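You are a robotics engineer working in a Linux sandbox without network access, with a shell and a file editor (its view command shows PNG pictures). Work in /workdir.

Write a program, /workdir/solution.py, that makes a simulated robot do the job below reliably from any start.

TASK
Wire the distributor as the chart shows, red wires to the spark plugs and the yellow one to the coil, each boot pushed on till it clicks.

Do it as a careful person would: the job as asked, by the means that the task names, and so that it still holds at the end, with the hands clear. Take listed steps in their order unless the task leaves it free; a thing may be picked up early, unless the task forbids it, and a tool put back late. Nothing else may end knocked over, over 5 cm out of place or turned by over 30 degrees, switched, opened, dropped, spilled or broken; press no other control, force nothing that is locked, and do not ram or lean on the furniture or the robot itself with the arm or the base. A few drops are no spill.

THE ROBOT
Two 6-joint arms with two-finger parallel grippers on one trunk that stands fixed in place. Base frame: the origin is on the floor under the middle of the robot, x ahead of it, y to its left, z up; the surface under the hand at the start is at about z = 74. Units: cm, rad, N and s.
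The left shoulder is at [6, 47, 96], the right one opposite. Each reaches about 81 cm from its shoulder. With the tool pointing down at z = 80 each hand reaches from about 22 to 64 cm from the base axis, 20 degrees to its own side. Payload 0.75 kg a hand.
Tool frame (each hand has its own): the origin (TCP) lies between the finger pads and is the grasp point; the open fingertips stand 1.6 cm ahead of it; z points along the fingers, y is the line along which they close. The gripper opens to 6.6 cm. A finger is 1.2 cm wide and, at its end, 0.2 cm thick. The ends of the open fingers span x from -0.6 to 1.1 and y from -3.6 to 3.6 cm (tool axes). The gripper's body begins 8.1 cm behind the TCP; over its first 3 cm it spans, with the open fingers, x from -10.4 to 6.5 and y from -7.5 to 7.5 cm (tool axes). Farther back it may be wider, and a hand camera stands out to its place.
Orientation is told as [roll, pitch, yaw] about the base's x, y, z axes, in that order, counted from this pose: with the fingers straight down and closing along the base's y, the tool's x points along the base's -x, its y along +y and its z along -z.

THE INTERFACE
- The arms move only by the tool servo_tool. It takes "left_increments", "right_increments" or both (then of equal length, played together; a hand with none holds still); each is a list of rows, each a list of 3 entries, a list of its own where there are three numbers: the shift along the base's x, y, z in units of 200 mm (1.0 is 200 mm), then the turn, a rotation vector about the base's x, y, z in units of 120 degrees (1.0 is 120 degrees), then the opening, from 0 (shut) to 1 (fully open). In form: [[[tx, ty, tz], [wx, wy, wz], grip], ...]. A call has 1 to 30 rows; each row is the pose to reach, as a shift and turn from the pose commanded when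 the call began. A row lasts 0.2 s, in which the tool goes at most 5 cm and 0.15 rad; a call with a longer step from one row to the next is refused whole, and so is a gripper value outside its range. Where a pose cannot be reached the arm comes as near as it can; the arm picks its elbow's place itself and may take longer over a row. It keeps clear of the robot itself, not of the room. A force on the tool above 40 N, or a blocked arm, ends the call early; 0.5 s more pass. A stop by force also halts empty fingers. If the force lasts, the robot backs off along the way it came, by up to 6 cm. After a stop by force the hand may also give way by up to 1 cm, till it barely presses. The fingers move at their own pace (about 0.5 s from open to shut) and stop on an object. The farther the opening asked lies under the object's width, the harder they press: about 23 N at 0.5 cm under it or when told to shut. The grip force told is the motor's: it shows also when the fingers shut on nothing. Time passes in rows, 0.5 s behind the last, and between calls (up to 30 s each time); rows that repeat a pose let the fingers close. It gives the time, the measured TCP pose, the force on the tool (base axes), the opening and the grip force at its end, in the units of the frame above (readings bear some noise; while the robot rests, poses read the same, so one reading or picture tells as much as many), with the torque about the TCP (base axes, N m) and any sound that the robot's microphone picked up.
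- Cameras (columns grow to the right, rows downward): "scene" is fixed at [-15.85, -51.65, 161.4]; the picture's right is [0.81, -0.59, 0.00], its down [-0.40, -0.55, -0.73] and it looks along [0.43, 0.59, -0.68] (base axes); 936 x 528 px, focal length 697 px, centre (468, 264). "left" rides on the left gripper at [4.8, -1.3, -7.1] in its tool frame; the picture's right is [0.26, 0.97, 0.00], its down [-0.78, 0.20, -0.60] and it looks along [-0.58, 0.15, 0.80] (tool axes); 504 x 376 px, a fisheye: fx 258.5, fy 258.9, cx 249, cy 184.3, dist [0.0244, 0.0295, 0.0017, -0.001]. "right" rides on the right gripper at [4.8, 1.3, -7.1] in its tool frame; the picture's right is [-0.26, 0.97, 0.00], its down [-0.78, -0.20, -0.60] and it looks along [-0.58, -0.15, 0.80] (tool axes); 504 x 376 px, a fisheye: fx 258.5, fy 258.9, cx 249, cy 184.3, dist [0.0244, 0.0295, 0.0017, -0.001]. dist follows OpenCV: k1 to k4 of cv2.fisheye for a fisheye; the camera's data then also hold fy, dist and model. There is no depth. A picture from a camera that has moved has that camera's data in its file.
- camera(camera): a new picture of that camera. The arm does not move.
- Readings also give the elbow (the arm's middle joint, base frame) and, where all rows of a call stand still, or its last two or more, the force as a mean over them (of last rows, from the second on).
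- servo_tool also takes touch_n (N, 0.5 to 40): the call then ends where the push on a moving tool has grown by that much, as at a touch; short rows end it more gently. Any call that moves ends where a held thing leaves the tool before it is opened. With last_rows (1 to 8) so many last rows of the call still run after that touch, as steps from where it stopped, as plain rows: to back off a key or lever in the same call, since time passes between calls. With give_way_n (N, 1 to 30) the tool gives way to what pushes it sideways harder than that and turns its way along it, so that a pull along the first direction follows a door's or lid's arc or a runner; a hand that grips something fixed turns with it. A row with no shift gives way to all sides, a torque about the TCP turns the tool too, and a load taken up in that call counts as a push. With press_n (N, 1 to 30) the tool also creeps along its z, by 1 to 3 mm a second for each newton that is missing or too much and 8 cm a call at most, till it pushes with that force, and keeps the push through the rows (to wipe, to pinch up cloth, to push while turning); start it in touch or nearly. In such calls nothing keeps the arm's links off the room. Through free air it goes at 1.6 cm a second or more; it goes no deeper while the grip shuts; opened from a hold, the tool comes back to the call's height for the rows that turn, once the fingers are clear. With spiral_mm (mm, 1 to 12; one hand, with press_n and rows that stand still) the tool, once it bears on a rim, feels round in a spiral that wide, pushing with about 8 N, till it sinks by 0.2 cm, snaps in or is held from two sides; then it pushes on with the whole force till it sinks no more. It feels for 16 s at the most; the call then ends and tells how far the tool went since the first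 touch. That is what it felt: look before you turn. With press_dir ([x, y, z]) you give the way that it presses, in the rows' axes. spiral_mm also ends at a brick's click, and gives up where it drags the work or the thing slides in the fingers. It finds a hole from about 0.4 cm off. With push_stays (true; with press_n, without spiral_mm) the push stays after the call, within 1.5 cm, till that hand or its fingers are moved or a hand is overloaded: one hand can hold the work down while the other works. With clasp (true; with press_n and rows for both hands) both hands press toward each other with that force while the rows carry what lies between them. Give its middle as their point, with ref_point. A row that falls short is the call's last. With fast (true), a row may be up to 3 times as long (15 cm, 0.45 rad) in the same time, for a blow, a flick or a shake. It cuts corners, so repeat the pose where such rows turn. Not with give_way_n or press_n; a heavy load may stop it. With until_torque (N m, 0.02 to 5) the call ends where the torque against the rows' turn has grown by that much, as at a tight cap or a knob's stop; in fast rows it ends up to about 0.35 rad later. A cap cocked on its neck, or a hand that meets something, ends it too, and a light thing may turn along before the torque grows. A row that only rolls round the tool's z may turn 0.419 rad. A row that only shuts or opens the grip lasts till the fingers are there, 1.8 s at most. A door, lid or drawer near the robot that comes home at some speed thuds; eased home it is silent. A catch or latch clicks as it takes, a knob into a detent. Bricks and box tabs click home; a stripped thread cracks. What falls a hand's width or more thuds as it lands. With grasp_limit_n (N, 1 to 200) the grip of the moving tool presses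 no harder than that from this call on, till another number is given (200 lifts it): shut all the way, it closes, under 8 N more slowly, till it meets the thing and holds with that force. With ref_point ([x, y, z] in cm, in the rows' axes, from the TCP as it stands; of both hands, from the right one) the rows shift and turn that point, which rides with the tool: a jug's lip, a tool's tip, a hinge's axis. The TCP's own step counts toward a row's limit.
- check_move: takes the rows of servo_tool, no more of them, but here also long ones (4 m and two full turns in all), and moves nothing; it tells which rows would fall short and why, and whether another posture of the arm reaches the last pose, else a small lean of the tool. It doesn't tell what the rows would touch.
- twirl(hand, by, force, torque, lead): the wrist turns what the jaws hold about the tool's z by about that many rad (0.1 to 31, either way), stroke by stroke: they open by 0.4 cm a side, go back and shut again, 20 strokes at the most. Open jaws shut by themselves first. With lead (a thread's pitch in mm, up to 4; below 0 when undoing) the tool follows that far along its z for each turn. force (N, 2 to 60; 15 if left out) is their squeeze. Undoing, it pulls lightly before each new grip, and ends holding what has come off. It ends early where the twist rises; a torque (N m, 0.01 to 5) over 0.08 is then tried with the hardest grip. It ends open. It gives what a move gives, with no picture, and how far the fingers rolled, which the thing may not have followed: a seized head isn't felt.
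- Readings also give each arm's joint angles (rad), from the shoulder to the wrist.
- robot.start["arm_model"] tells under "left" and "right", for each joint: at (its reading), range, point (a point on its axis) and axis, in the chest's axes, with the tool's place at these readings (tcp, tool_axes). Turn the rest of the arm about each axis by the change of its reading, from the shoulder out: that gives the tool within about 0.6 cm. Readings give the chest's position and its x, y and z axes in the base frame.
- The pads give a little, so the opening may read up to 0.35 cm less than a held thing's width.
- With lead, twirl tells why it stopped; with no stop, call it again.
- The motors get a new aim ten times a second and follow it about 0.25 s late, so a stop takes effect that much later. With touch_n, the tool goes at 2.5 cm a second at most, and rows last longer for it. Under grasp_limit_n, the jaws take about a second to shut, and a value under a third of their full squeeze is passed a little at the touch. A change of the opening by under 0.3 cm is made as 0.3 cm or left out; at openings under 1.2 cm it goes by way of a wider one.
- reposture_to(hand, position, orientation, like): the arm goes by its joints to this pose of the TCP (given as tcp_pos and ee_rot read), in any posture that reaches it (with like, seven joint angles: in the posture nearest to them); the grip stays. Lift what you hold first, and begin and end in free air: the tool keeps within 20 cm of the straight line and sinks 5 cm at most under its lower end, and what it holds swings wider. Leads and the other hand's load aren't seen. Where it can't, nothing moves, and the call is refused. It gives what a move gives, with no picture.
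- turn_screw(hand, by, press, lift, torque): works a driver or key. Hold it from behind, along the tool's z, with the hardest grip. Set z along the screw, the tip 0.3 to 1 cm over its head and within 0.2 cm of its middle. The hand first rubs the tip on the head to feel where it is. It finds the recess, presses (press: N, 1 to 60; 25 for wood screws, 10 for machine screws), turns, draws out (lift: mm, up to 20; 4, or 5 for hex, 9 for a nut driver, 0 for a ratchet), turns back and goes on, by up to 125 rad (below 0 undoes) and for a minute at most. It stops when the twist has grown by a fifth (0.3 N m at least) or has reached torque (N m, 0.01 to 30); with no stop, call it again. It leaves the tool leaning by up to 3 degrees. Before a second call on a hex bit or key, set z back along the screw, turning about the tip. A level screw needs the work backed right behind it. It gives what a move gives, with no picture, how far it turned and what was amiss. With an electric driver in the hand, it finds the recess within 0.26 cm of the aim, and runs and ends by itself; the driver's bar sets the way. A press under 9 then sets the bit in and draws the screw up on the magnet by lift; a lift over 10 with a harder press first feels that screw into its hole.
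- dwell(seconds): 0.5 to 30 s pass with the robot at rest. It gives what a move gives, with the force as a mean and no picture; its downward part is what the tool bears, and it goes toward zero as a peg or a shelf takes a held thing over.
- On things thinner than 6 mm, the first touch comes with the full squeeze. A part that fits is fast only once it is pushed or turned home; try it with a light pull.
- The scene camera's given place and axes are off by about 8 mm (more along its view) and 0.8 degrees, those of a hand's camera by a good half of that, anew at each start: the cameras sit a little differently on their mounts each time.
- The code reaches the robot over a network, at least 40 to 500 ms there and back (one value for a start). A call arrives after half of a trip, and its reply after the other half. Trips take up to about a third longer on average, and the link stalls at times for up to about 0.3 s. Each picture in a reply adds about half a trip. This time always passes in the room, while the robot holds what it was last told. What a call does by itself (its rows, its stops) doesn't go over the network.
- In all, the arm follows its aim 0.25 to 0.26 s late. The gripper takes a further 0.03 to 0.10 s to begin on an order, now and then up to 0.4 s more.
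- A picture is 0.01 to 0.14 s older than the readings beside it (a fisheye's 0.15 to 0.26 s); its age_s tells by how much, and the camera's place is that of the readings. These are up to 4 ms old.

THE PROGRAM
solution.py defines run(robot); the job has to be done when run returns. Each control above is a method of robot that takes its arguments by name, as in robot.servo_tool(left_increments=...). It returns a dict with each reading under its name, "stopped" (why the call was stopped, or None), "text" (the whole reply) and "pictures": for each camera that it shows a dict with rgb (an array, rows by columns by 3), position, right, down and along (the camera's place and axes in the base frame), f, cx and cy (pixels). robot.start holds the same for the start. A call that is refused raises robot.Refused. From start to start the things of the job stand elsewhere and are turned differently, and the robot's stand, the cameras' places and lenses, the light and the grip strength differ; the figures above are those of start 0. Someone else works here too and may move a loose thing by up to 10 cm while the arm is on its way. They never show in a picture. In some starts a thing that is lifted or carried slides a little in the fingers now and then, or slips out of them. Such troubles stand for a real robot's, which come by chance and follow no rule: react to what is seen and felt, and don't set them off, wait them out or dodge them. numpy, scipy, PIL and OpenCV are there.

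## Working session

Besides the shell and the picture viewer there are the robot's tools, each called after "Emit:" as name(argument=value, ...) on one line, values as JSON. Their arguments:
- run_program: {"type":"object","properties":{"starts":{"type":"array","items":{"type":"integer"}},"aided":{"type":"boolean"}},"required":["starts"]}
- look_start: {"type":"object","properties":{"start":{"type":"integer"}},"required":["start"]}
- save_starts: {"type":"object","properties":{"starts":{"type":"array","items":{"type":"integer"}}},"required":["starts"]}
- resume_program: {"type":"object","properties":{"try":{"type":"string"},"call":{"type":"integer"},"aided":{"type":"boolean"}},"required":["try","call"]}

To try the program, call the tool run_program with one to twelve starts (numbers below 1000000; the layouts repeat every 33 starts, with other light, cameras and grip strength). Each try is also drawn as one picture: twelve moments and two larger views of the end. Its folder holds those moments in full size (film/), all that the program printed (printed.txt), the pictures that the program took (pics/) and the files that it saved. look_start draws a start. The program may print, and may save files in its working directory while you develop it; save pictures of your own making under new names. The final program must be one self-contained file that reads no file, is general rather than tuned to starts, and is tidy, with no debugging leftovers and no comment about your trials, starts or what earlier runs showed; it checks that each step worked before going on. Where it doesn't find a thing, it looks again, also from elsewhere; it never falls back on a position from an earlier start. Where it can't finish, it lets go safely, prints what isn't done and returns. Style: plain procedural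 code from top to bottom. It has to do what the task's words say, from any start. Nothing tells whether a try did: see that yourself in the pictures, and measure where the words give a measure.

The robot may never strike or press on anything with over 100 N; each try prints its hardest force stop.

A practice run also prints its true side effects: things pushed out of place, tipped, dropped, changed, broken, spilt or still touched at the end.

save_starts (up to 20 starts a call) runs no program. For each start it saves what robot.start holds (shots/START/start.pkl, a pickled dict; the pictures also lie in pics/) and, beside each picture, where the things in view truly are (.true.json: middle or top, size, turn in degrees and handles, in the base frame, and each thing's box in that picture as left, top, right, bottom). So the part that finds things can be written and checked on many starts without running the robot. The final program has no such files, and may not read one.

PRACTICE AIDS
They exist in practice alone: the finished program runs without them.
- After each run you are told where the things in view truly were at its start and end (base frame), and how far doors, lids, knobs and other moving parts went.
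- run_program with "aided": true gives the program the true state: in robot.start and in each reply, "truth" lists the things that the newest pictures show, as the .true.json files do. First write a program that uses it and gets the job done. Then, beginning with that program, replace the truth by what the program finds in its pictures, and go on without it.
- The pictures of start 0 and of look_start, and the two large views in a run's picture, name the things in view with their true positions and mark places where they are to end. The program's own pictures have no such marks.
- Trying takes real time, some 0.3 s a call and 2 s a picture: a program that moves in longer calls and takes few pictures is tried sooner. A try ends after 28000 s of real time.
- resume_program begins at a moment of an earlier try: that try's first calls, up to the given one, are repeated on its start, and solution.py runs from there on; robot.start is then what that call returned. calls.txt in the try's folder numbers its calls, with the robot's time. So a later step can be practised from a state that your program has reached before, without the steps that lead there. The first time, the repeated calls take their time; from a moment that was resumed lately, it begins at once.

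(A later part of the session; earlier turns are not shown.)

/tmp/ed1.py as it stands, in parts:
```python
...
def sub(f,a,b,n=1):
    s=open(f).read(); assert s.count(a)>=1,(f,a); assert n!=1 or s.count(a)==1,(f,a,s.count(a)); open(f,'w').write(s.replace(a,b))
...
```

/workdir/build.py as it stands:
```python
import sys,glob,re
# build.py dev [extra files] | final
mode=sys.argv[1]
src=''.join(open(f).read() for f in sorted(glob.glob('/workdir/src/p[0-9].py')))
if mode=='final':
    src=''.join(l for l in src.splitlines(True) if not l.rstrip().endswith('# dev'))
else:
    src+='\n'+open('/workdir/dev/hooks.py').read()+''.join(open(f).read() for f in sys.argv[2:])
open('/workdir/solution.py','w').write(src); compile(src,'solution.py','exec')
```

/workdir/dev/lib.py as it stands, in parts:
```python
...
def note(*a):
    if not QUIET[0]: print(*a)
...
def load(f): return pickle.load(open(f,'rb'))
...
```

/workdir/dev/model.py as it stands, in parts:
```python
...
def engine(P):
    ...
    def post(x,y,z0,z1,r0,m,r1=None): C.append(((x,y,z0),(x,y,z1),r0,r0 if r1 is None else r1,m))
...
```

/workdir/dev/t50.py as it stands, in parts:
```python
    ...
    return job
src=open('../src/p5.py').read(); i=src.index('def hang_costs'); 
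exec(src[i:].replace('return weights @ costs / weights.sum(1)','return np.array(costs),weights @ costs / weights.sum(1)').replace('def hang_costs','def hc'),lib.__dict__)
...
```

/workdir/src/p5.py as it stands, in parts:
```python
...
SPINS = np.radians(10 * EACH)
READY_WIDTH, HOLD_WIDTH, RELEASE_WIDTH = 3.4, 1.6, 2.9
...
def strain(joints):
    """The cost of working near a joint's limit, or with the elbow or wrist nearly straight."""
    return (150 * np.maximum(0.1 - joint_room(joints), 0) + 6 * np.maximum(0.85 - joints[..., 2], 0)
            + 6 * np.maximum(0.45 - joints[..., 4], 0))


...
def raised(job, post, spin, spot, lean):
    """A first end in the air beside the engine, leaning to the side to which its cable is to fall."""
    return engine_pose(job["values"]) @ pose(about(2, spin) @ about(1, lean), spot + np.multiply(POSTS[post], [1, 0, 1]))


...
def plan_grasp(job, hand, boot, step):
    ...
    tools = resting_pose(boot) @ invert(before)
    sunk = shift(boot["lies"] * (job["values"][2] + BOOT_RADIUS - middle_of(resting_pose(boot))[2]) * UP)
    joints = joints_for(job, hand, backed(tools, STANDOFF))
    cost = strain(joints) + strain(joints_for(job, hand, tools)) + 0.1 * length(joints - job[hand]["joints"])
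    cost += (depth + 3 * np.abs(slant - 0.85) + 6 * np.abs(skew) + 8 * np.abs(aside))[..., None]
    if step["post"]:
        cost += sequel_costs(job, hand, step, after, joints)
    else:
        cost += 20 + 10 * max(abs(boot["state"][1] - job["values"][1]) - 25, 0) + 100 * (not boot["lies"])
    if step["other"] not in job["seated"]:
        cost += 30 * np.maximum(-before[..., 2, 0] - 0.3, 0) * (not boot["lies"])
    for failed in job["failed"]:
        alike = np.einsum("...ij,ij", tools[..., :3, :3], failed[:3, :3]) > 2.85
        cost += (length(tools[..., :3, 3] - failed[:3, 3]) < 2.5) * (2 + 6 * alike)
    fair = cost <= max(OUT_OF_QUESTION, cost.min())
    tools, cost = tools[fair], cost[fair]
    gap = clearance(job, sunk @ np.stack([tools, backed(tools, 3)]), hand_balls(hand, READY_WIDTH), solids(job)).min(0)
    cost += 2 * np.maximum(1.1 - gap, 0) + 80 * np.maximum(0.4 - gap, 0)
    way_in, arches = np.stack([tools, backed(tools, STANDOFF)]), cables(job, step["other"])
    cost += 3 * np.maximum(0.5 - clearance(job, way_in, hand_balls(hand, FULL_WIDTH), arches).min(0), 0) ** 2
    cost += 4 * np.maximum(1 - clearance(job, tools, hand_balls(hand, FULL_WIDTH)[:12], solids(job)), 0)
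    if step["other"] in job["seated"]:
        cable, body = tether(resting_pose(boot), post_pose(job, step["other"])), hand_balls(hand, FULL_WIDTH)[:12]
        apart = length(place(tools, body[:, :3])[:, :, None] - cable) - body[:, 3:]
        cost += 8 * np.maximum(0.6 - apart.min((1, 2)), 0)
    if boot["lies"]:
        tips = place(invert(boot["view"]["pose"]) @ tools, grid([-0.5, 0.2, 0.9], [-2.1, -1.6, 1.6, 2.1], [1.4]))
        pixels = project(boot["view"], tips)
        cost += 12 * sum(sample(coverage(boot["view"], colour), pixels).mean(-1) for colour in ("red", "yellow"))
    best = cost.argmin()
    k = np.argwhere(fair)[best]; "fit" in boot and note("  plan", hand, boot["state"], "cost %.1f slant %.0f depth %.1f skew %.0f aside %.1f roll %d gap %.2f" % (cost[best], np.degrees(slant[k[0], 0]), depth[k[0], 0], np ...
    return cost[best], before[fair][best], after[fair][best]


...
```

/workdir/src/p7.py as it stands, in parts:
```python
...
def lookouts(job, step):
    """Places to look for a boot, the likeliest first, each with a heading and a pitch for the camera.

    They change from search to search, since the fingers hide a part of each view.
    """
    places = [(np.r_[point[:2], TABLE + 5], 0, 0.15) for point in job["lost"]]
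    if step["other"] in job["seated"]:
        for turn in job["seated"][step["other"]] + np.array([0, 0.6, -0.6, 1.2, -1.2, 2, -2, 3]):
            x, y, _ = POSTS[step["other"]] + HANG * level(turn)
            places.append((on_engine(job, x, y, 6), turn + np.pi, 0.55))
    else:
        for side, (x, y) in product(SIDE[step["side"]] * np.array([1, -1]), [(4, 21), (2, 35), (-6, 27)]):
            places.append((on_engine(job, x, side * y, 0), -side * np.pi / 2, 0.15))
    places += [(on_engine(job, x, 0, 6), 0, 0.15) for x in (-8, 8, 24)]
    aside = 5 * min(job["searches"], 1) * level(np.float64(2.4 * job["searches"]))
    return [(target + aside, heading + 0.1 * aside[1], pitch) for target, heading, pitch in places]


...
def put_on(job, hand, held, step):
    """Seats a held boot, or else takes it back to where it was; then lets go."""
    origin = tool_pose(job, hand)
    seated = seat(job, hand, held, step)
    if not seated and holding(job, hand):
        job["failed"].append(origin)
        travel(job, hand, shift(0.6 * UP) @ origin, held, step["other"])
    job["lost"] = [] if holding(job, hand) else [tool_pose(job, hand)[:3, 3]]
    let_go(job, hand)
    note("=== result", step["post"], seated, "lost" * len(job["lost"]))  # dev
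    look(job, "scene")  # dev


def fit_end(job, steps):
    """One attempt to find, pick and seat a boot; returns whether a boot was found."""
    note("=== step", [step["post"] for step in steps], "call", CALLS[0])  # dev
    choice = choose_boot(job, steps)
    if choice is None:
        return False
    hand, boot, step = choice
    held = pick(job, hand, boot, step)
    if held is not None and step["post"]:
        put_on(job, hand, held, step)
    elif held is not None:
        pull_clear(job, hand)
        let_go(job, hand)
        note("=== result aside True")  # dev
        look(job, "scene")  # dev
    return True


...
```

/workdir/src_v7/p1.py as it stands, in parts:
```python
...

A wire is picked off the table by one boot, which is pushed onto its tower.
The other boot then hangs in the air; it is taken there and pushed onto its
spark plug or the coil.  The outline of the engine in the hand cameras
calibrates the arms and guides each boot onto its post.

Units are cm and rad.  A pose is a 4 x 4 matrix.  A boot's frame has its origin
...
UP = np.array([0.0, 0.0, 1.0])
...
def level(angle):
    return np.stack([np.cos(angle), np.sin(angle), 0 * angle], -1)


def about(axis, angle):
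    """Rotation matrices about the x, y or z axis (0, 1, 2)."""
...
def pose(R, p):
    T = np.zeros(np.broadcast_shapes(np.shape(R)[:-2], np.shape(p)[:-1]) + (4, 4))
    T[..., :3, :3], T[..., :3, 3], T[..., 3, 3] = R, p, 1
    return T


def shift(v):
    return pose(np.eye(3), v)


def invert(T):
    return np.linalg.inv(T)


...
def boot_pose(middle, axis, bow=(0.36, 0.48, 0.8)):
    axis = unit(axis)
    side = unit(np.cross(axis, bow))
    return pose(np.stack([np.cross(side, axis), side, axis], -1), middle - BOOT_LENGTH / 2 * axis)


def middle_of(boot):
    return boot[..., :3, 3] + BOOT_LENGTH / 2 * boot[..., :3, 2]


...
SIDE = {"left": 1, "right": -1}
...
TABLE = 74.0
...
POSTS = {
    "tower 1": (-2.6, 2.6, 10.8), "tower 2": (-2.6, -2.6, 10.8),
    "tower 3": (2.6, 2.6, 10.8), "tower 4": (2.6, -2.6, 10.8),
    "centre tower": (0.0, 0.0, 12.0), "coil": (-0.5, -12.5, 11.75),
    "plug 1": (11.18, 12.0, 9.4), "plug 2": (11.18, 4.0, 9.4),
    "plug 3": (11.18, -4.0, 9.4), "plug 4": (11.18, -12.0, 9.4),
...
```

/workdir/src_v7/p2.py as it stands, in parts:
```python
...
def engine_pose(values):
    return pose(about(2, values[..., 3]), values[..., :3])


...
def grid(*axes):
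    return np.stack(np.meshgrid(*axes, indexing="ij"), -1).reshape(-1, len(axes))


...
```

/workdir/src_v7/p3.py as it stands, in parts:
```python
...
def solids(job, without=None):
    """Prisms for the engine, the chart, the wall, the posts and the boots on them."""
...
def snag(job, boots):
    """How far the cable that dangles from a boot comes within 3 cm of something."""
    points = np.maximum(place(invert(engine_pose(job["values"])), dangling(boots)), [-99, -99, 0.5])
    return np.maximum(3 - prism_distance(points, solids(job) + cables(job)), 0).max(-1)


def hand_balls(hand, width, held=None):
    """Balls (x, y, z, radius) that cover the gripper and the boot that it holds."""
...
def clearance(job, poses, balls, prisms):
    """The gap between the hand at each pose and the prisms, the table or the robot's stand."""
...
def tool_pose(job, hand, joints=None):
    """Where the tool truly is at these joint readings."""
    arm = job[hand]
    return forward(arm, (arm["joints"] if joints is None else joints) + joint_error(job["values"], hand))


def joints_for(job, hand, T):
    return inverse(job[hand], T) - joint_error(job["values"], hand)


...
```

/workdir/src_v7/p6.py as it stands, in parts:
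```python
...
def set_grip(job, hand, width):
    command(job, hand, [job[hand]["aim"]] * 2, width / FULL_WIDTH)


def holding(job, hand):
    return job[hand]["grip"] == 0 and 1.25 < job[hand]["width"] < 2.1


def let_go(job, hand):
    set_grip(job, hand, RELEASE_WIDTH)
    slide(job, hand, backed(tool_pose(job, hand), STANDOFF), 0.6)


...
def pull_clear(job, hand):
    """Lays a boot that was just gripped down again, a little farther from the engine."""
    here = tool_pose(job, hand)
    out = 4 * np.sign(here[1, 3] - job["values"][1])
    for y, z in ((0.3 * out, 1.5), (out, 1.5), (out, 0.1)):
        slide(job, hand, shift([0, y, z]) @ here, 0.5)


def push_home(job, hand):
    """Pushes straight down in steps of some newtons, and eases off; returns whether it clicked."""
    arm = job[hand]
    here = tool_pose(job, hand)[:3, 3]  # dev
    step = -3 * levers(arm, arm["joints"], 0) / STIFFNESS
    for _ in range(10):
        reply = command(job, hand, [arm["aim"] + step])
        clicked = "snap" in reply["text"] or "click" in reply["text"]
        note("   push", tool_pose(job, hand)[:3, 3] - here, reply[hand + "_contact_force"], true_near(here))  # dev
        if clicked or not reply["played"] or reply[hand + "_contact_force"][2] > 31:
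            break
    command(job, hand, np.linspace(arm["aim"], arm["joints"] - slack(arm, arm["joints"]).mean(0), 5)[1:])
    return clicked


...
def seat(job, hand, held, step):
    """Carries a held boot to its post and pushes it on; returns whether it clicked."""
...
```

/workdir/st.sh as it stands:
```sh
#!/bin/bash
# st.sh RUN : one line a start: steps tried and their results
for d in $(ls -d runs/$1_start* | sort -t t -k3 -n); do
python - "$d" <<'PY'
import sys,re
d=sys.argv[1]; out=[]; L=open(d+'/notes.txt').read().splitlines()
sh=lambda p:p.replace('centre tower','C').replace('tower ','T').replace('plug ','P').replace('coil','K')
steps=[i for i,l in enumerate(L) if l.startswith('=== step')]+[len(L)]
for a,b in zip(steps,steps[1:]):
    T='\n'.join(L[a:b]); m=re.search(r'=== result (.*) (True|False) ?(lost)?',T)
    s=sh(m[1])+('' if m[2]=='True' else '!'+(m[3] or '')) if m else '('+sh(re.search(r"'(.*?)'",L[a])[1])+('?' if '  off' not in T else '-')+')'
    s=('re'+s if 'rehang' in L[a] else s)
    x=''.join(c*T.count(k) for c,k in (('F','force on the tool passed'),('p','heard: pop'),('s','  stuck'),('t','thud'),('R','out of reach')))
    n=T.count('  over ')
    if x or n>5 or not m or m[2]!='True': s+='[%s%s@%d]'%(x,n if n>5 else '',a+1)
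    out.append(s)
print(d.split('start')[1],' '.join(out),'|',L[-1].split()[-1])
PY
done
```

Emit:
run_program(starts=[182,184,185,186,187,189,190,191,194,195,196,197], aided=true)

```text
start 182: the program ran to its end; ended at 768 s after 350 calls; force stops 0; side effects: none; picture: runs/031_start182/film.png
truly, at the start (base frame, cm): red plug wire middle [39.6, 37.2, 74.4]; red boot middle [24.8, 34.6, 74.9], turned -89.0 degrees; red boot middle [54.6, 35.0, 74.9], turned -89.0 degrees; red plug wire middle [47.4, 41.8, 74.4]; red boot middle [32.4, 39.8, 74.9], turned -92.0 degrees; red boot middle [62.2, 38.9, 74.9], turned -92.0 degrees; red plug wire middle [46.1, 52.3, 74.4]; red boot middle [31.2, 54.3, 74.9], turned -107.0 degrees; red boot middle [59.7, 45.7, 74.9], turned -107.0 degrees; red plug wire middle [48.2, -16.7, 75.0]; red boot middle [33.3, -15.8, 74.9], turned -86.0 degrees; red boot middle [63.0, -13.6, 74.9], turned -87.0 degrees; yellow coil wire middle [41.1, -17.7, 75.2]; yellow boot middle [26.6, -14.5, 75.0], turned -94.0 degrees; yellow boot middle [56.4, -16.6, 74.9], turned -94.0 degrees
truly, at the end (base frame, cm): red plug wire middle [43.7, 8.8, 94.5]; red boot middle [39.1, 12.6, 86.9], turned 116.0 degrees; red boot middle [47.8, 5.9, 85.5], turned -72.0 degrees; red plug wire middle [39.7, 19.2, 93.3]; red boot middle [33.9, 12.6, 86.9], turned -84.0 degrees; red boot middle [47.7, 22.0, 85.5], turned -16.0 degrees; red plug wire middle [40.0, 12.7, 93.6]; red boot middle [33.9, 7.4, 86.9], turned -104.0 degrees; red boot middle [47.7, 14.0, 85.5], turned -34.0 degrees; red plug wire middle [43.3, 1.6, 94.0]; red boot middle [39.1, 7.4, 86.9], turned -25.0 degrees; red boot middle [47.8, -2.0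, 85.5], turned 170.0 degrees; yellow coil wire middle [36.7, 3.7, 96.1]; yellow boot middle [36.4, 10.0, 88.1], turned -39.0 degrees; yellow boot middle [36.0, -2.5, 87.9], turned 101.0 degrees

start 184: the program ran to its end; ended at 724 s after 338 calls; force stops 0; side effects: none; picture: runs/031_start184/film.png
truly, at the start (base frame, cm): red plug wire middle [41.9, 35.6, 74.4]; red boot middle [26.8, 35.2, 74.9], turned -98.0 degrees; red plug wire middle [43.4, 42.4, 74.4]; red boot middle [28.3, 41.5, 74.9], turned -96.0 degrees; red boot middle [58.0, 38.5, 74.9], turned -96.0 degrees; red plug wire middle [43.2, 51.4, 74.4]; red boot middle [28.1, 50.7, 74.9], turned -97.0 degrees; red boot middle [57.8, 47.3, 74.9], turned -97.0 degrees; red plug wire middle [55.7, -16.3, 74.4]; red boot middle [40.7, -14.8, 74.9], turned -86.0 degrees; red boot middle [70.4, -12.9, 74.9], turned -86.0 degrees; yellow coil wire middle [46.5, -23.4, 74.4]; yellow boot middle [31.5, -21.2, 74.9], turned -89.0 degrees; yellow boot middle [61.3, -20.7, 74.9], turned -89.0 degrees
truly, at the end (base frame, cm): red plug wire middle [42.2, 7.6, 94.2]; red boot middle [39.1, 12.7, 86.9], turned 97.0 degrees; red boot middle [47.7, 5.9, 85.6], turned -41.0 degrees; red plug wire middle [39.8, 12.6, 93.5]; red boot middle [33.9, 7.4, 86.9], turned -72.0 degrees; red boot middle [47.7, 14.0, 85.5], turned -13.0 degrees; red plug wire middle [39.7, 19.1, 93.3]; red boot middle [33.9, 12.6, 86.9], turned -84.0 degrees; red boot middle [47.7, 22.0, 85.5], turned -10.0 degrees; red plug wire middle [43.5, 2.2, 94.4]; red boot middle [39.1, 7.4, 86.9], turned -50.0 degrees; red boot middle [47.7, -2.0, 85.5], turned 143.0 degrees; yellow coil wire middle [37.0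, 4.3, 96.2]; yellow boot middle [36.4, 10.1, 88.1], turned -62.0 degrees; yellow boot middle [36.0, -2.5, 87.9], turned 115.0 degrees

start 185: the program ran to its end; ended at 698 s after 340 calls; force stops 0; side effects: none; picture: runs/031_start185/film.png
truly, at the start (base frame, cm): red plug wire middle [40.1, 35.3, 74.4]; red boot middle [25.7, 30.9, 74.9], turned -82.0 degrees; red boot middle [55.2, 34.9, 74.9], turned -82.0 degrees; red plug wire middle [41.7, 43.3, 74.4]; red boot middle [26.9, 40.5, 74.9], turned -89.0 degrees; red boot middle [56.7, 41.2, 74.9], turned -89.0 degrees; red plug wire middle [44.4, 51.0, 74.4]; red boot middle [29.4, 51.3, 74.9], turned -100.0 degrees; red boot middle [58.7, 46.0, 74.9], turned -100.0 degrees; red plug wire middle [47.4, -15.6, 74.4]; red boot middle [32.6, -12.9, 74.9], turned -91.0 degrees; red boot middle [62.4, -13.5, 74.9], turned -91.0 degrees; yellow coil wire middle [42.9, -21.0, 74.4]; yellow boot middle [28.4, -16.7, 74.9], turned -97.0 degrees; yellow boot middle [57.9, -20.5, 74.9], turned -97.0 degrees; wiring chart middle [73.6, 42.1, 87.3], turned -86.0 degrees
truly, at the end (base frame, cm): red plug wire middle [42.5, 7.8, 94.3]; red boot middle [39.1, 12.7, 86.9], turned 96.0 degrees; red boot middle [47.7, 6.0, 85.5], turned -21.0 degrees; red plug wire middle [39.7, 13.0, 93.3]; red boot middle [33.9, 7.4, 86.9], turned -68.0 degrees; red boot middle [47.7, 14.0, 85.5], turned -26.0 degrees; red plug wire middle [39.8, 19.0, 93.4]; red boot middle [33.9, 12.6, 86.9], turned -86.0 degrees; red boot middle [47.7, 22.0, 85.5], turned -3.0 degrees; red plug wire middle [43.5, 2.5, 94.4]; red boot middle [39.1, 7.5, 86.9], turned -55.0 degrees; red boot middle [47.7,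 -2.0, 85.5], turned 136.0 degrees; yellow coil wire middle [35.9, 4.0, 96.2]; yellow boot middle [36.4, 10.1, 88.1], turned -75.0 degrees; yellow boot middle [36.0, -2.5, 87.9], turned 120.0 degrees

start 186: the program ran to its end; ended at 688 s after 335 calls; force stops 0; side effects: none; picture: runs/031_start186/film.png
truly, at the start (base frame, cm): red plug wire middle [39.8, 25.4, 74.4]; red boot middle [25.3, 21.2, 74.9], turned -83.0 degrees; red boot middle [54.9, 24.9, 74.9], turned -83.0 degrees; red plug wire middle [50.1, 28.8, 75.1]; red boot middle [35.3, 32.0, 74.9], turned -111.0 degrees; red boot middle [63.1, 21.3, 74.9], turned -111.0 degrees; red plug wire middle [46.9, 42.6, 74.4]; red boot middle [32.9, 37.0, 74.9], turned -77.0 degrees; red boot middle [62.0, 43.6, 74.9], turned -77.0 degrees; red plug wire middle [46.9, -25.1, 74.4]; red boot middle [32.0, -22.3, 74.9], turned -91.0 degrees; red boot middle [61.8, -23.0, 74.9], turned -91.0 degrees; yellow coil wire middle [43.4, -34.0, 74.4]; yellow boot middle [28.3, -33.4, 74.9], turned -83.0 degrees; yellow boot middle [57.9, -29.8, 74.9], turned -83.0 degrees
truly, at the end (base frame, cm): red plug wire middle [40.2, 1.9, 93.8]; red boot middle [33.9, -2.6, 86.9], turned -75.0 degrees; red boot middle [47.7, 4.0, 85.5], turned 52.0 degrees; red plug wire middle [43.2, -1.1, 94.5]; red boot middle [39.1, 2.6, 86.9], turned 109.0 degrees; red boot middle [47.7, -4.0, 85.5], turned -37.0 degrees; red plug wire middle [39.9, 9.1, 93.4]; red boot middle [33.9, 2.6, 86.9], turned -97.0 degrees; red boot middle [47.7, 12.0, 85.5], turned -14.0 degrees; red plug wire middle [43.1, -8.1, 94.3]; red boot middle [39.1, -2.6, 86.9], turned -54.0 degrees; red boot middle [47.7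, -12.0, 85.5], turned 149.0 degrees; yellow coil wire middle [37.5, -5.8, 96.1]; yellow boot middle [36.5, 0.1, 88.1], turned -61.0 degrees; yellow boot middle [36.0, -12.6, 87.9], turned 110.0 degrees

start 187: the program ran to its end; ended at 712 s after 349 calls; force stops 0; side effects: none; picture: runs/031_start187/film.png
truly, at the start (base frame, cm): red plug wire middle [53.3, 30.8, 74.4]; red boot middle [38.3, 30.0, 74.9], turned -96.0 degrees; red boot middle [67.9, 26.8, 74.9], turned -96.0 degrees; red plug wire middle [46.5, 36.5, 74.4]; red boot middle [31.6, 34.0, 74.9], turned -89.0 degrees; red boot middle [61.4, 34.2, 74.9], turned -90.0 degrees; red plug wire middle [49.1, 47.7, 74.4]; red boot middle [35.3, 41.5, 74.9], turned -75.0 degrees; red boot middle [64.1, 49.3, 74.9], turned -75.0 degrees; red plug wire middle [56.1, -18.9, 74.4]; red boot middle [41.1, -16.8, 74.9], turned -88.0 degrees; red boot middle [70.9, -15.9, 74.9], turned -88.0 degrees; yellow coil wire middle [55.7, -31.2, 74.4]; yellow boot middle [41.0, -27.9, 74.9], turned -94.0 degrees; yellow boot middle [70.7, -29.7, 74.9], turned -93.0 degrees
truly, at the end (base frame, cm): red plug wire middle [44.7, 7.7, 93.5]; red boot middle [38.9, 2.4, 86.9], turned -75.0 degrees; red boot middle [52.7, 9.0, 85.5], turned -4.0 degrees; red plug wire middle [51.5, 3.3, 92.5]; red boot middle [52.7, 1.0, 85.5], turned 152.0 degrees; red boot middle [44.2, 7.7, 86.9], turned 25.0 degrees; red plug wire middle [44.7, 14.1, 93.3]; red boot middle [38.9, 7.6, 86.9], turned -76.0 degrees; red boot middle [52.7, 17.0, 85.5], turned -12.0 degrees; red plug wire middle [48.3, -2.6, 94.4]; red boot middle [44.1, 2.5, 86.9], turned -89.0 degrees; red boot middle [52.7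, -7.0, 85.5], turned 106.0 degrees; yellow coil wire middle [40.3, -1.1, 96.1]; yellow boot middle [41.5, 5.1, 88.2], turned -94.0 degrees; yellow boot middle [41.0, -7.5, 87.9], turned 125.0 degrees

start 189: the program ran to its end; ended at 773 s after 368 calls; force stops 0; side effects: none; picture: runs/031_start189/film.png
truly, at the start (base frame, cm): red plug wire middle [36.7, 35.4, 74.4]; red boot middle [21.7, 34.1, 74.9], turned -94.0 degrees; red boot middle [51.4, 31.8, 74.9], turned -94.0 degrees; red plug wire middle [39.0, 40.9, 74.4]; red boot middle [24.0, 39.6, 74.9], turned -94.0 degrees; red boot middle [53.7, 37.4, 74.9], turned -94.0 degrees; red plug wire middle [40.4, 46.6, 74.4]; red boot middle [25.6, 43.6, 74.9], turned -88.0 degrees; red boot middle [55.4, 44.8, 74.9], turned -88.0 degrees; red plug wire middle [37.8, -17.1, 74.4]; red boot middle [23.1, -13.6, 74.9], turned -94.0 degrees; red boot middle [52.9, -15.7, 74.9], turned -94.0 degrees; yellow coil wire middle [41.2, -22.8, 74.4]; yellow boot middle [26.5, -19.4, 74.9], turned -94.0 degrees; yellow boot middle [56.2, -21.2, 74.9], turned -94.0 degrees
truly, at the end (base frame, cm): red plug wire middle [38.9, 10.0, 94.5]; red boot middle [42.7, 6.0, 85.5], turned -47.0 degrees; red boot middle [34.1, 12.6, 86.9], turned 139.0 degrees; red plug wire middle [35.5, 18.1, 93.6]; red boot middle [28.9, 12.6, 86.9], turned -76.0 degrees; red boot middle [42.7, 22.0, 85.5], turned 70.0 degrees; red plug wire middle [35.5, 11.9, 93.9]; red boot middle [28.9, 7.4, 86.9], turned -75.0 degrees; red boot middle [42.7, 14.2, 85.6], turned 83.0 degrees; red plug wire middle [38.5, 2.0, 94.4]; red boot middle [34.1, 7.5, 86.9], turned -75.0 degrees; red boot middle [42.7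, -2.1, 85.6], turned 115.0 degrees; yellow coil wire middle [31.6, 3.4, 96.2]; yellow boot middle [31.5, 10.0, 88.1], turned -91.0 degrees; yellow boot middle [31.0, -2.5, 87.9], turned 93.0 degrees; wiring chart middle [70.6, 48.1, 87.3], turned -87.0 degrees

start 190: the program ran to its end; ended at 723 s after 343 calls; force stops 0; side effects: none; picture: runs/031_start190/film.png
truly, at the start (base frame, cm): red plug wire middle [43.9, 39.7, 74.4]; red boot middle [29.2, 36.4, 74.9], turned -86.0 degrees; red boot middle [58.9, 38.2, 74.9], turned -86.0 degrees; red plug wire middle [41.2, 46.7, 74.4]; red boot middle [26.4, 43.8, 74.9], turned -88.0 degrees; red boot middle [56.2, 44.8, 74.9], turned -88.0 degrees; red plug wire middle [44.4, 53.4, 74.4]; red boot middle [29.4, 52.1, 74.9], turned -94.0 degrees; red boot middle [59.1, 49.9, 74.9], turned -94.0 degrees; red plug wire middle [49.6, -12.1, 74.4]; red boot middle [34.5, -10.5, 74.9], turned -87.0 degrees; red boot middle [64.3, -8.8, 74.9], turned -87.0 degrees; yellow coil wire middle [44.2, -18.3, 74.4]; yellow boot middle [29.0, -18.8, 74.9], turned -78.0 degrees; yellow boot middle [58.6, -13.5, 74.9], turned -82.0 degrees; booster middle [35.5, -77.5, 75.8], turned -20.0 degrees
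truly, at the end (base frame, cm): red plug wire middle [43.4, 14.3, 94.6]; red boot middle [47.7, 11.0, 85.5], turned -39.0 degrees; red boot middle [39.1, 17.6, 86.9], turned 128.0 degrees; red plug wire middle [40.2, 24.0, 93.4]; red boot middle [33.9, 17.6, 87.0], turned -136.0 degrees; red boot middle [47.7, 27.0, 85.5], turned -36.0 degrees; red plug wire middle [39.7, 17.8, 93.5]; red boot middle [33.9, 12.4, 86.9], turned -73.0 degrees; red boot middle [47.7, 19.0, 85.5], turned -15.0 degrees; red plug wire middle [43.4, 7.0, 94.4]; red boot middle [39.1, 12.4, 86.9], turned -75.0 degrees; red boot middle [47.7, 2.9, 85.5], turned 118.0 degrees; yellow coil wire middle [35.9, 8.9, 96.2]; yellow boot middle [36.5, 15.0, 88.1], turned -85.0 degrees; yellow boot middle [36.0, 2.5, 87.9], turned 114.0 degrees; booster middle [35.5, -77.5, 75.8], turned -20.0 degrees

start 191: the program ran to its end; ended at 687 s after 360 calls; force stops 0; side effects: none; picture: runs/031_start191/film.png
truly, at the start (base frame, cm): red plug wire middle [37.9, 34.3, 74.4]; red boot middle [22.8, 33.3, 74.9], turned -95.0 degrees; red boot middle [52.5, 30.5, 74.9], turned -95.0 degrees; red plug wire middle [37.5, 41.3, 74.4]; red boot middle [22.4, 41.0, 74.9], turned -98.0 degrees; red boot middle [51.9, 36.9, 74.9], turned -98.0 degrees; red plug wire middle [35.8, 48.8, 74.4]; red boot middle [20.8, 50.2, 74.9], turned -104.0 degrees; red boot middle [49.6, 42.7, 74.9], turned -104.0 degrees; red plug wire middle [46.8, -17.6, 74.4]; red boot middle [32.9, -11.5, 74.9], turned -104.0 degrees; red boot middle [61.8, -18.8, 74.9], turned -104.0 degrees; yellow coil wire middle [35.2, -22.1, 74.4]; yellow boot middle [21.2, -16.6, 74.9], turned -102.0 degrees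; yellow boot middle [50.3, -22.9, 74.9], turned -102.0 degrees; wiring chart middle [70.2, 37.5, 87.3], turned -87.0 degrees
truly, at the end (base frame, cm): red plug wire middle [38.6, 9.6, 94.6]; red boot middle [42.7, 6.0, 85.5], turned -47.0 degrees; red boot middle [34.1, 12.6, 86.9], turned 132.0 degrees; red plug wire middle [35.1, 12.1, 93.7]; red boot middle [28.9, 7.4, 86.9], turned -80.0 degrees; red boot middle [42.7, 14.0, 85.5], turned 29.0 degrees; red plug wire middle [34.9, 19.1, 93.4]; red boot middle [29.0, 12.6, 86.9], turned -83.0 degrees; red boot middle [42.7, 22.0, 85.5], turned -21.0 degrees; red plug wire middle [38.6, 2.3, 94.4]; red boot middle [34.1, 7.4, 86.9], turned -64.0 degrees; red boot middle [42.7, -2.0, 85.5], turned 129.0 degrees; yellow coil wire middle [31.7, 3.4, 96.2]; yellow boot middle [31.5, 10.0, 88.1], turned -93.0 degrees; yellow boot middle [31.0, -2.5, 87.9], turned 88.0 degrees

start 194: the program ran to its end; ended at 671 s after 350 calls; force stops 0; side effects: none; picture: runs/031_start194/film.png
truly, at the start (base frame, cm): red plug wire middle [44.7, 23.7, 74.4]; red boot middle [29.9, 20.7, 74.9], turned -88.0 degrees; red boot middle [59.7, 21.9, 74.9], turned -88.0 degrees; red plug wire middle [44.5, 31.0, 74.4]; red boot middle [29.7, 28.2, 74.9], turned -88.0 degrees; red boot middle [59.5, 29.1, 74.9], turned -88.0 degrees; red plug wire middle [45.6, 40.5, 74.4]; red boot middle [32.2, 33.6, 74.9], turned -72.0 degrees; red boot middle [60.5, 42.8, 74.9], turned -72.0 degrees; red plug wire middle [45.2, -26.0, 74.4]; red boot middle [30.2, -27.0, 74.9], turned -77.0 degrees; red boot middle [58.8, -19.6, 74.9], turned -72.0 degrees; yellow coil wire middle [43.5, -24.3, 74.9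]; yellow boot middle [30.5, -16.0, 74.9], turned -110.0 degrees; yellow boot middle [57.8, -29.8, 74.9], turned -125.0 degrees; wiring chart middle [76.7, 31.0, 87.3], turned -89.0 degrees
truly, at the end (base frame, cm): red plug wire middle [44.8, 3.2, 93.4]; red boot middle [38.9, -2.6, 86.9], turned -77.0 degrees; red boot middle [52.7, 4.2, 85.6], turned -14.0 degrees; red plug wire middle [47.0, -2.4, 94.1]; red boot middle [52.7, -4.1, 85.6], turned 1.0 degrees; red boot middle [44.1, 2.6, 86.9], turned 36.0 degrees; red plug wire middle [44.6, 9.3, 93.2]; red boot middle [38.9, 2.6, 86.9], turned -76.0 degrees; red boot middle [52.7, 12.1, 85.5], turned -16.0 degrees; red plug wire middle [49.0, -7.7, 94.4]; red boot middle [44.0, -2.6, 86.9], turned -56.0 degrees; red boot middle [52.7, -12.1, 85.6], turned 108.0 degrees; yellow coil wire middle [39.5, -6.0, 96.0]; yellow boot middle [41.0, -12.5, 87.9], turned 99.0 degrees; yellow boot middle [41.5, 0.0, 88.1], turned -105.0 degrees

start 195: the program ran to its end; ended at 735 s after 335 calls; force stops 0; side effects: none; picture: runs/031_start195/film.png
truly, at the start (base frame, cm): red plug wire middle [39.5, 35.4, 74.4]; red boot middle [24.9, 32.0, 74.9], turned -86.0 degrees; red boot middle [54.6, 34.1, 74.9], turned -86.0 degrees; red plug wire middle [40.4, 40.3, 74.4]; red boot middle [25.6, 37.2, 74.9], turned -88.0 degrees; red boot middle [55.4, 38.5, 74.9], turned -88.0 degrees; red plug wire middle [42.0, 46.6, 74.4]; red boot middle [27.5, 42.3, 74.9], turned -83.0 degrees; red boot middle [57.0, 46.1, 74.9], turned -83.0 degrees; red plug wire middle [43.4, -15.3, 74.4]; red boot middle [28.3, -14.4, 74.9], turned -84.0 degrees; red boot middle [58.0, -11.3, 74.9],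 turned -84.0 degrees; yellow coil wire middle [46.9, -24.7, 74.4]; yellow boot middle [33.0, -18.9, 74.9], turned -103.0 degrees; yellow boot middle [62.0, -25.7, 74.9], turned -103.0 degrees
truly, at the end (base frame, cm): red plug wire middle [39.8, 12.8, 93.5]; red boot middle [33.9, 7.4, 86.9], turned -71.0 degrees; red boot middle [47.7, 14.0, 85.5], turned -15.0 degrees; red plug wire middle [43.4, 9.0, 94.5]; red boot middle [39.0, 12.6, 86.9], turned -179.0 degrees; red boot middle [47.8, 6.0, 85.5], turned 5.0 degrees; red plug wire middle [39.9, 19.0, 93.4]; red boot middle [33.9, 12.6, 86.9], turned -87.0 degrees; red boot middle [47.7, 22.0, 85.5], turned -3.0 degrees; red plug wire middle [43.9, 2.4, 94.4]; red boot middle [39.1, 7.4, 86.9], turned -71.0 degrees; red boot middle [47.7, -2.0, 85.5], turned 114.0 degrees; yellow coil wire middle [37.9, 4.8, 95.8]; yellow boot middle [36.5, 10.1, 88.1], turned -41.0 degrees; yellow boot middle [36.0, -2.5, 87.9], turned 117.0 degrees

start 196: the program ran to its end; ended at 658 s after 346 calls; force stops 0; side effects: none; picture: runs/031_start196/film.png
truly, at the start (base frame, cm): red plug wire middle [46.8, 25.4, 74.4]; red boot middle [31.8, 23.6, 74.9], turned -92.0 degrees; red boot middle [61.6, 22.3, 74.9], turned -93.0 degrees; red plug wire middle [47.1, 31.8, 74.4]; red boot middle [32.0, 31.1, 74.9], turned -96.0 degrees; red boot middle [61.6, 27.7, 74.9], turned -97.0 degrees; red plug wire middle [47.1, 42.8, 74.4]; red boot middle [32.0, 43.0, 74.9], turned -100.0 degrees; red boot middle [61.4, 37.8, 74.9], turned -100.0 degrees; red plug wire middle [53.1, -24.7, 74.4]; red boot middle [38.0, -23.5, 74.9], turned -85.0 degrees; red boot middle [67.7, -21.1, 74.9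], turned -85.0 degrees; yellow coil wire middle [48.1, -35.7, 74.4]; yellow boot middle [33.1, -34.5, 74.9], turned -85.0 degrees; yellow boot middle [62.8, -32.1, 74.9], turned -85.0 degrees
truly, at the end (base frame, cm): red plug wire middle [44.7, 2.6, 93.5]; red boot middle [38.9, -2.6, 86.9], turned -69.0 degrees; red boot middle [52.7, 4.0, 85.5], turned -1.0 degrees; red plug wire middle [48.2, -1.5, 94.5]; red boot middle [52.7, -4.0, 85.5], turned -73.0 degrees; red boot middle [44.1, 2.7, 86.9], turned 36.0 degrees; red plug wire middle [45.7, 7.8, 93.8]; red boot middle [38.9, 2.6, 86.9], turned -149.0 degrees; red boot middle [52.7, 12.0, 85.5], turned 3.0 degrees; red plug wire middle [48.1, -7.9, 94.3]; red boot middle [44.1, -2.5, 86.9], turned -52.0 degrees; red boot middle [52.7, -12.0, 85.5], turned 150.0 degrees; yellow coil wire middle [40.3, -6.2, 96.1]; yellow boot middle [41.5, 0.0, 88.1], turned -105.0 degrees; yellow boot middle [41.0, -12.5, 87.9], turned 113.0 degrees

start 197: the program ran to its end; ended at 727 s after 364 calls; force stops 0; side effects: none; picture: runs/031_start197/film.png
truly, at the start (base frame, cm): red plug wire middle [48.2, 23.7, 74.4]; red boot middle [33.2, 22.4, 74.9], turned -94.0 degrees; red boot middle [62.9, 20.3, 74.9], turned -94.0 degrees; red plug wire middle [40.0, 25.5, 75.2]; red boot middle [26.3, 19.7, 75.1], turned -81.0 degrees; red boot middle [55.2, 26.8, 75.0], turned -77.0 degrees; red plug wire middle [50.3, 40.5, 74.4]; red boot middle [35.4, 43.4, 74.9], turned -110.0 degrees; red boot middle [63.4, 33.2, 74.9], turned -110.0 degrees; red plug wire middle [48.2, -25.9, 74.4]; red boot middle [33.4, -22.7, 74.9], turned -93.0 degrees; red boot middle [63.2, -24.1,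 74.9], turned -93.0 degrees; yellow coil wire middle [50.9, -32.5, 74.4]; yellow boot middle [35.8, -31.4, 74.9], turned -85.0 degrees; yellow boot middle [65.5, -28.7, 74.9], turned -85.0 degrees
truly, at the end (base frame, cm): red plug wire middle [39.7, 2.8, 93.4]; red boot middle [33.9, -2.6, 86.9], turned -74.0 degrees; red boot middle [47.7, 4.0, 85.5], turned -19.0 degrees; red plug wire middle [42.4, -2.6, 94.1]; red boot middle [47.7, -4.0, 85.6], turned -60.0 degrees; red boot middle [39.1, 2.7, 86.9], turned 108.0 degrees; red plug wire middle [39.7, 9.1, 93.3]; red boot middle [33.9, 2.6, 86.9], turned -81.0 degrees; red boot middle [47.7, 12.0, 85.5], turned -9.0 degrees; red plug wire middle [43.3, -7.9, 94.3]; red boot middle [39.1, -2.5, 86.9], turned -86.0 degrees; red boot middle [47.7, -12.0, 85.5], turned 105.0 degrees; yellow coil wire middle [36.9, -5.7, 96.2]; yellow boot middle [36.5, 0.0, 88.1], turned -61.0 degrees; yellow boot middle [36.0, -12.5, 87.9], turned 119.0 degrees
```

```bash
cd /workdir && ./st.sh 031 | sort -n; cp -r src src_v8; python build.py final; cp solution.py final_v8.py; awk 'length>120{print FILENAME": "FNR": "length}' solution.py; wc solution.py
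```

```text
182 T3 P3 P4 T4 K C P2 T2 T1 P1 | 350
184 T3 P3 T4 P4 K C T2 P2 T1 P1 | 338
185 T3 P3 T4 P4 K C T2 P2 T1 P1 | 340
186 T3 P3 T4 P4 K C T2 P2 T1 P1 | 335
187 T3 P3 T4 P4 K C T2 P2 T1 P1 | 349
189 P3 (T3-)[@148] T3 T4 P4 C K T2 P2 T1 P1 | 368
190 P3 T3 T4 P4 K C T2 P2 P1 T1 | 343
191 P3 T3 (T4-)[@228] T4 P4 C K T2 P2 T1 P1 | 360
194 T3 P3 T4[t@230] P4 K C T2 P2 T1 P1 | 350
195 P3 T3 T4 P4 K C T2 P2 T1 P1 | 335
196 T3 P3 T4 P4 K C T2 P2 P1 T1 | 346
197 T3 P3 T4 P4 K C T2 P2[R@618] (T1-)[@692] T1 P1 | 364
solution.py: 1018: 121
 1633 10741 78991 solution.py
```

View /workdir/runs/031_start195/film.png

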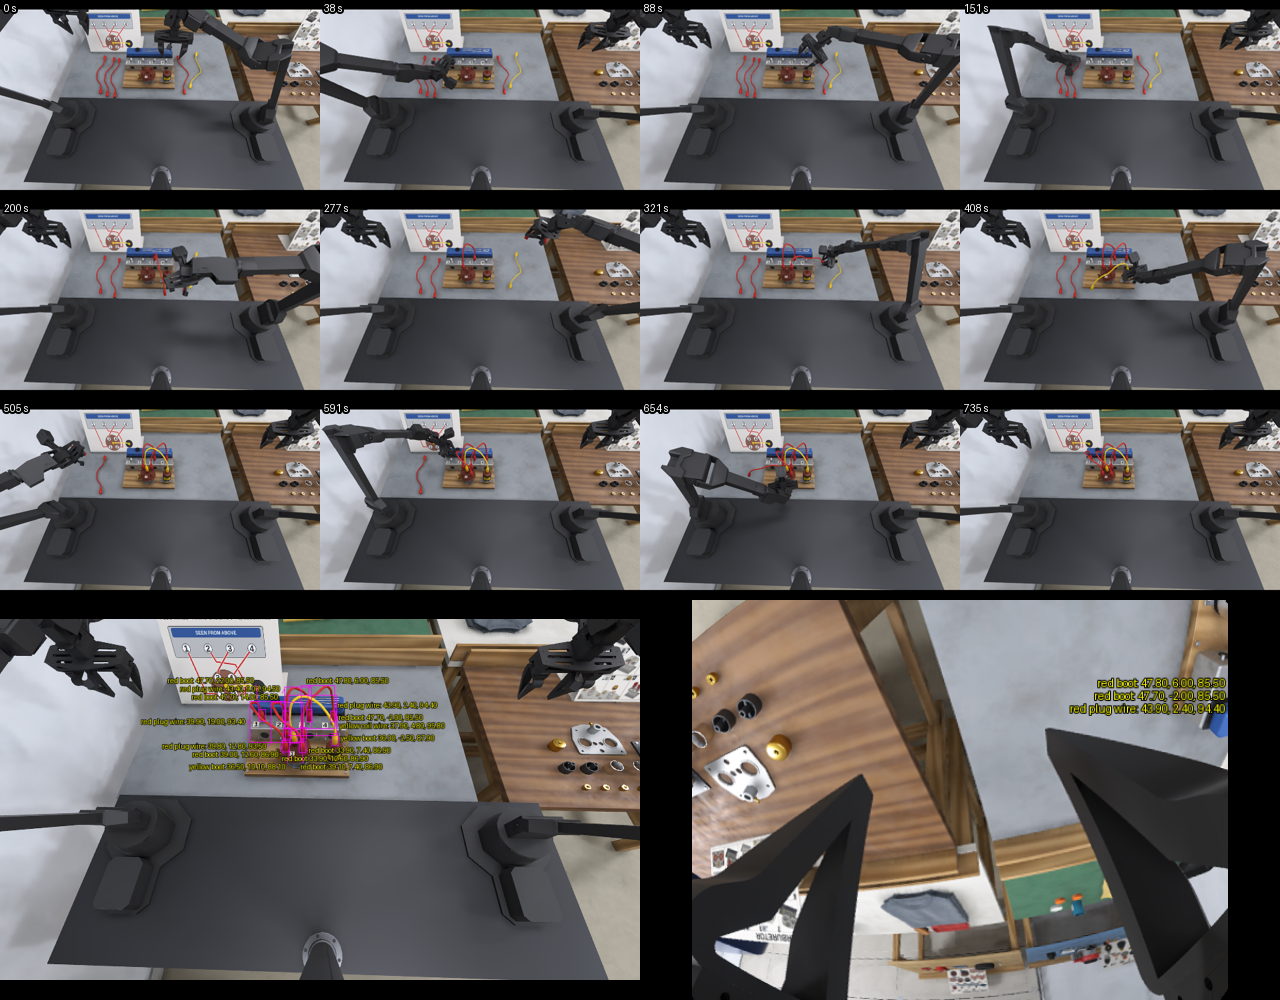

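```bash
cd /workdir && python - <<'EOF'
import cv2,pickle,numpy as np
L=pickle.load(open('runs/031_start195/log.pkl','rb'))
sc=[e for e in L if e['camera']=='scene'][0]
im=cv2.imdecode(sc['png'],1)[:,:,::-1]
a=cv2.imread('runs/031_start195/film/'+sorted(__import__('os').listdir('runs/031_start195/film'))[0])
print(a.shape,im.shape)
h,w=a.shape[:2]
c=cv2.resize(a[0:int(h*.5),int(w*.24):int(w*.62)],None,fx=3.2*640/w,fy=3.2*640/w,interpolation=cv2.INTER_CUBIC)
d=cv2.resize(im[0:300,330:760],None,fx=1.9,fy=1.9,interpolation=cv2.INTER_CUBIC)
H=max(c.shape[0],d.shape[0]); pad=lambda x:np.pad(x,((0,H-x.shape[0]),(0,0),(0,0)))
cv2.imwrite('tmp_g.png',np.hstack([pad(c),pad(d)]))
EOF
```

```text
(400, 640, 3) (528, 936, 3)
```

View /workdir/tmp_g.png

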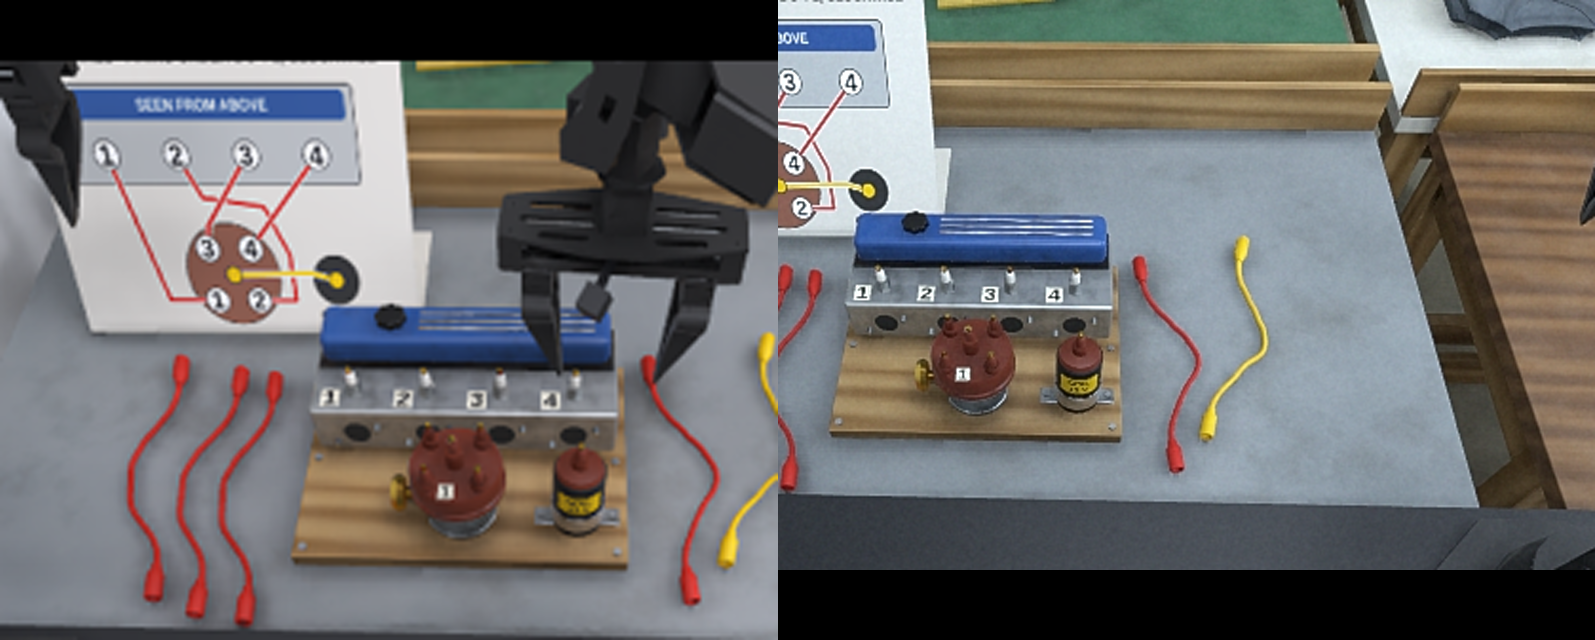

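```bash
cd /workdir && python - <<'EOF'
import glob,re
for f in sorted(glob.glob('runs/0[23]*_start*/notes.txt')):
    L=open(f).read().splitlines()
    for i,l in enumerate(L):
        if 'TEXT' in l and 'left the tool' in l:
            j=max(k for k in range(i) if L[k].startswith('=== step'))
            seg=L[j:i]
            routes=sum(1 for x in seg[[k for k,x in enumerate(seg) if x.startswith('  seat')][0]:] if x.startswith('  route')) if any(x.startswith('  seat') for x in seg) else -1
            print(f.split('/')[1],L[j][9:40],'route',routes,'overs',sum(x.startswith('  over') for x in seg),re.search(r'row \d+',l)[0],'of',L[i+1].split()[2])
EOF
```

```text
025_start21 ['centre tower', 'coil'] call 1 route 1 overs 0 row 10 of 30
026_start101 ['centre tower', 'coil'] call 1 route 1 overs 0 row 7 of 30
026_start101 ['tower 2', 'plug 2'] call 235 route 1 overs 0 row 7 of 29
026_start101 ['tower 2', 'plug 2'] call 251 route 1 overs 0 row 8 of 28
026_start116 ['tower 3', 'plug 3'] call 35 route 1 overs 0 row 9 of 30
029_start104 ['tower 4', 'plug 4'] call 92 route 1 overs 0 row 8 of 25
029_start104 ['tower 2', 'plug 2'] call 234 route 1 overs 0 row 6 of 26
029_start104 ['tower 1', 'plug 1'] call 311 route 1 overs 0 row 6 of 30
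030_start167 ['tower 2', 'plug 2'] call 224 route 1 overs 0 row 6 of 29
030_start168 ['centre tower', 'coil'] call 1 route 1 overs 0 row 15 of 22
030_start168 ['centre tower', 'coil'] call 1 route 1 overs 0 row 7 of 12
```

```bash
cd /workdir && cat > /tmp/e_c.py <<'EOF'
exec(open('/tmp/ed1.py').read())
sub('src/p7.py','level(np.float64(2.4 * job["searches"]))','level(2.4 * job["searches"])')
sub('src/p1.py','''A wire is picked off the table by one boot, which is pushed onto its tower.
The other boot then hangs in the air; it is taken there and pushed onto its
spark plug or the coil.  The outline of the engine in the hand cameras
calibrates the arms and guides each boot onto its post.
''','''A wire is picked off the table by one boot, which is pushed onto one of the
wire's two posts till it clicks.  The other boot then hangs in the air; it is
taken there and pushed onto the other post.  A wire that can't be gripped well
where it lies is moved first, and a first end is seated anew if the second
hangs out of reach.  The outline of the engine in the hand cameras calibrates
the arms and guides each boot onto its post.
''')
sub('src/p5.py','''    return engine_pose(job["values"]) @ pose(about(2, spin) @ about(1, lean), spot + np.multiply(POSTS[post], [1, 0, 1]))
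''','''    mouth = spot + np.multiply(POSTS[post], [1, 0, 1])
    return engine_pose(job["values"]) @ pose(about(2, spin) @ about(1, lean), mouth)
''')
sub('src/p6.py','''def push_home(job, hand):''','''def put_down(job, hand, held):
    """Lifts a wire by the boot that is held, and draws it out on the table beside the engine."""
    held = boot_pose(middle_of(held), held[:3, 2], UP)
    x, y, spin = grid([-4, 2, 8, 14], SIDE[hand] * np.array([26, 31]), SPINS[::2]).T
    low = engine_pose(job["values"]) @ pose(about(2, spin) @ about(1, 1.4), np.c_[x, y, np.full(len(x), 1.8)])
    tools = np.stack([shift(12 * level(spin) + 20 * UP) @ low, low]) @ invert(held)
    cost = strain(joints_for(job, hand, tools)).sum(0) + 3 * snag(job, low) - 6 * np.cos(spin) + 0.1 * x
    cost += 3 * np.maximum(1 - clearance(job, tools, hand_balls(hand, RELEASE_WIDTH), solids(job)), 0).sum(0)
    k = cost.argmin(); note("  put down", x[k], y[k], np.degrees(spin[k]), "cost %.1f" % cost[k])  # dev
    for goal in (shift(14 * UP) @ tool_pose(job, hand), *tools[:, cost.argmin()]):
        if holding(job, hand):
            travel(job, hand, goal, held)


def push_home(job, hand):''')
sub('src/p7.py','''    """Seats a held boot, or else takes it back to where it was; then lets go."""
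    origin = tool_pose(job, hand)
    seated = seat(job, hand, held, step)
    if not seated and holding(job, hand):
        job["failed"].append(origin)
        travel(job, hand, shift(0.6 * UP) @ origin, held, step["other"])
''','''    """Seats a held boot, or else takes it back to where it hung or lay; then lets go."""
    origin = tool_pose(job, hand)
    seated = seat(job, hand, held, step)
    if not seated and holding(job, hand):
        job["failed"].append(origin)
        if origin[2, 3] < TABLE + 2.5 or (step["other"] in job["seated"] and not job["pops"]):
            travel(job, hand, shift(0.6 * UP) @ origin, held, step["other"])
        else:
            put_down(job, hand, held)
''')
sub('src/p7.py','''        pull_clear(job, hand)
        let_go(job, hand)
        note("=== result aside True")  # dev
''','''        if boot["lies"]:
            pull_clear(job, hand)
        else:
            put_down(job, hand, held)
        let_go(job, hand)
        note("=== result", "aside" if boot["lies"] else "down", "True")  # dev
''')
sub('src/p5.py',''' - 25, 0) + 100 * (not boot["lies"])
    if step["other"] not in job["seated"]:
        cost += 30 * np.maximum(-before[..., 2, 0] - 0.3, 0) * (not boot["lies"])
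''',''' - 25, 0)
    if step["post"] and step["other"] not in job["seated"] and not boot["lies"]:
        cost += 30 * np.maximum(-before[..., 2, 0] - 0.3, 0)
''')
EOF
python /tmp/e_c.py
cat > dev/x_drop.py <<'EOF'

# practice only: lets one first end fall over the engine
_travel=travel; _DROP={}
def travel(job,hand,goal,held=None,anchor=None):
    if not _DROP:
        rng=np.random.default_rng(int(abs(job['robot'].start['left_tcp_pos'][0]*1000+job['robot'].start['right_tcp_pos'][1]*77)))
        _DROP.update(rng=rng,at=2*int(rng.integers(5)),done=False)
    if held is not None and anchor and anchor not in job['seated'] and not _DROP['done'] and len(job['seated'])==_DROP['at']:
        _DROP['done']=True; r=_DROP['rng']
        _travel(job,hand,shift([r.uniform(-2,2),SIDE[hand]*r.uniform(0,8),r.uniform(1,5)])@goal,held,anchor)
        set_grip(job,hand,4); job['robot'].dwell(seconds=1.5); set_grip(job,hand,0); note('  DROPPED')
        return True
    return _travel(job,hand,goal,held,anchor)
EOF
python build.py dev dev/x_drop.py && echo built
```

```text
built
```

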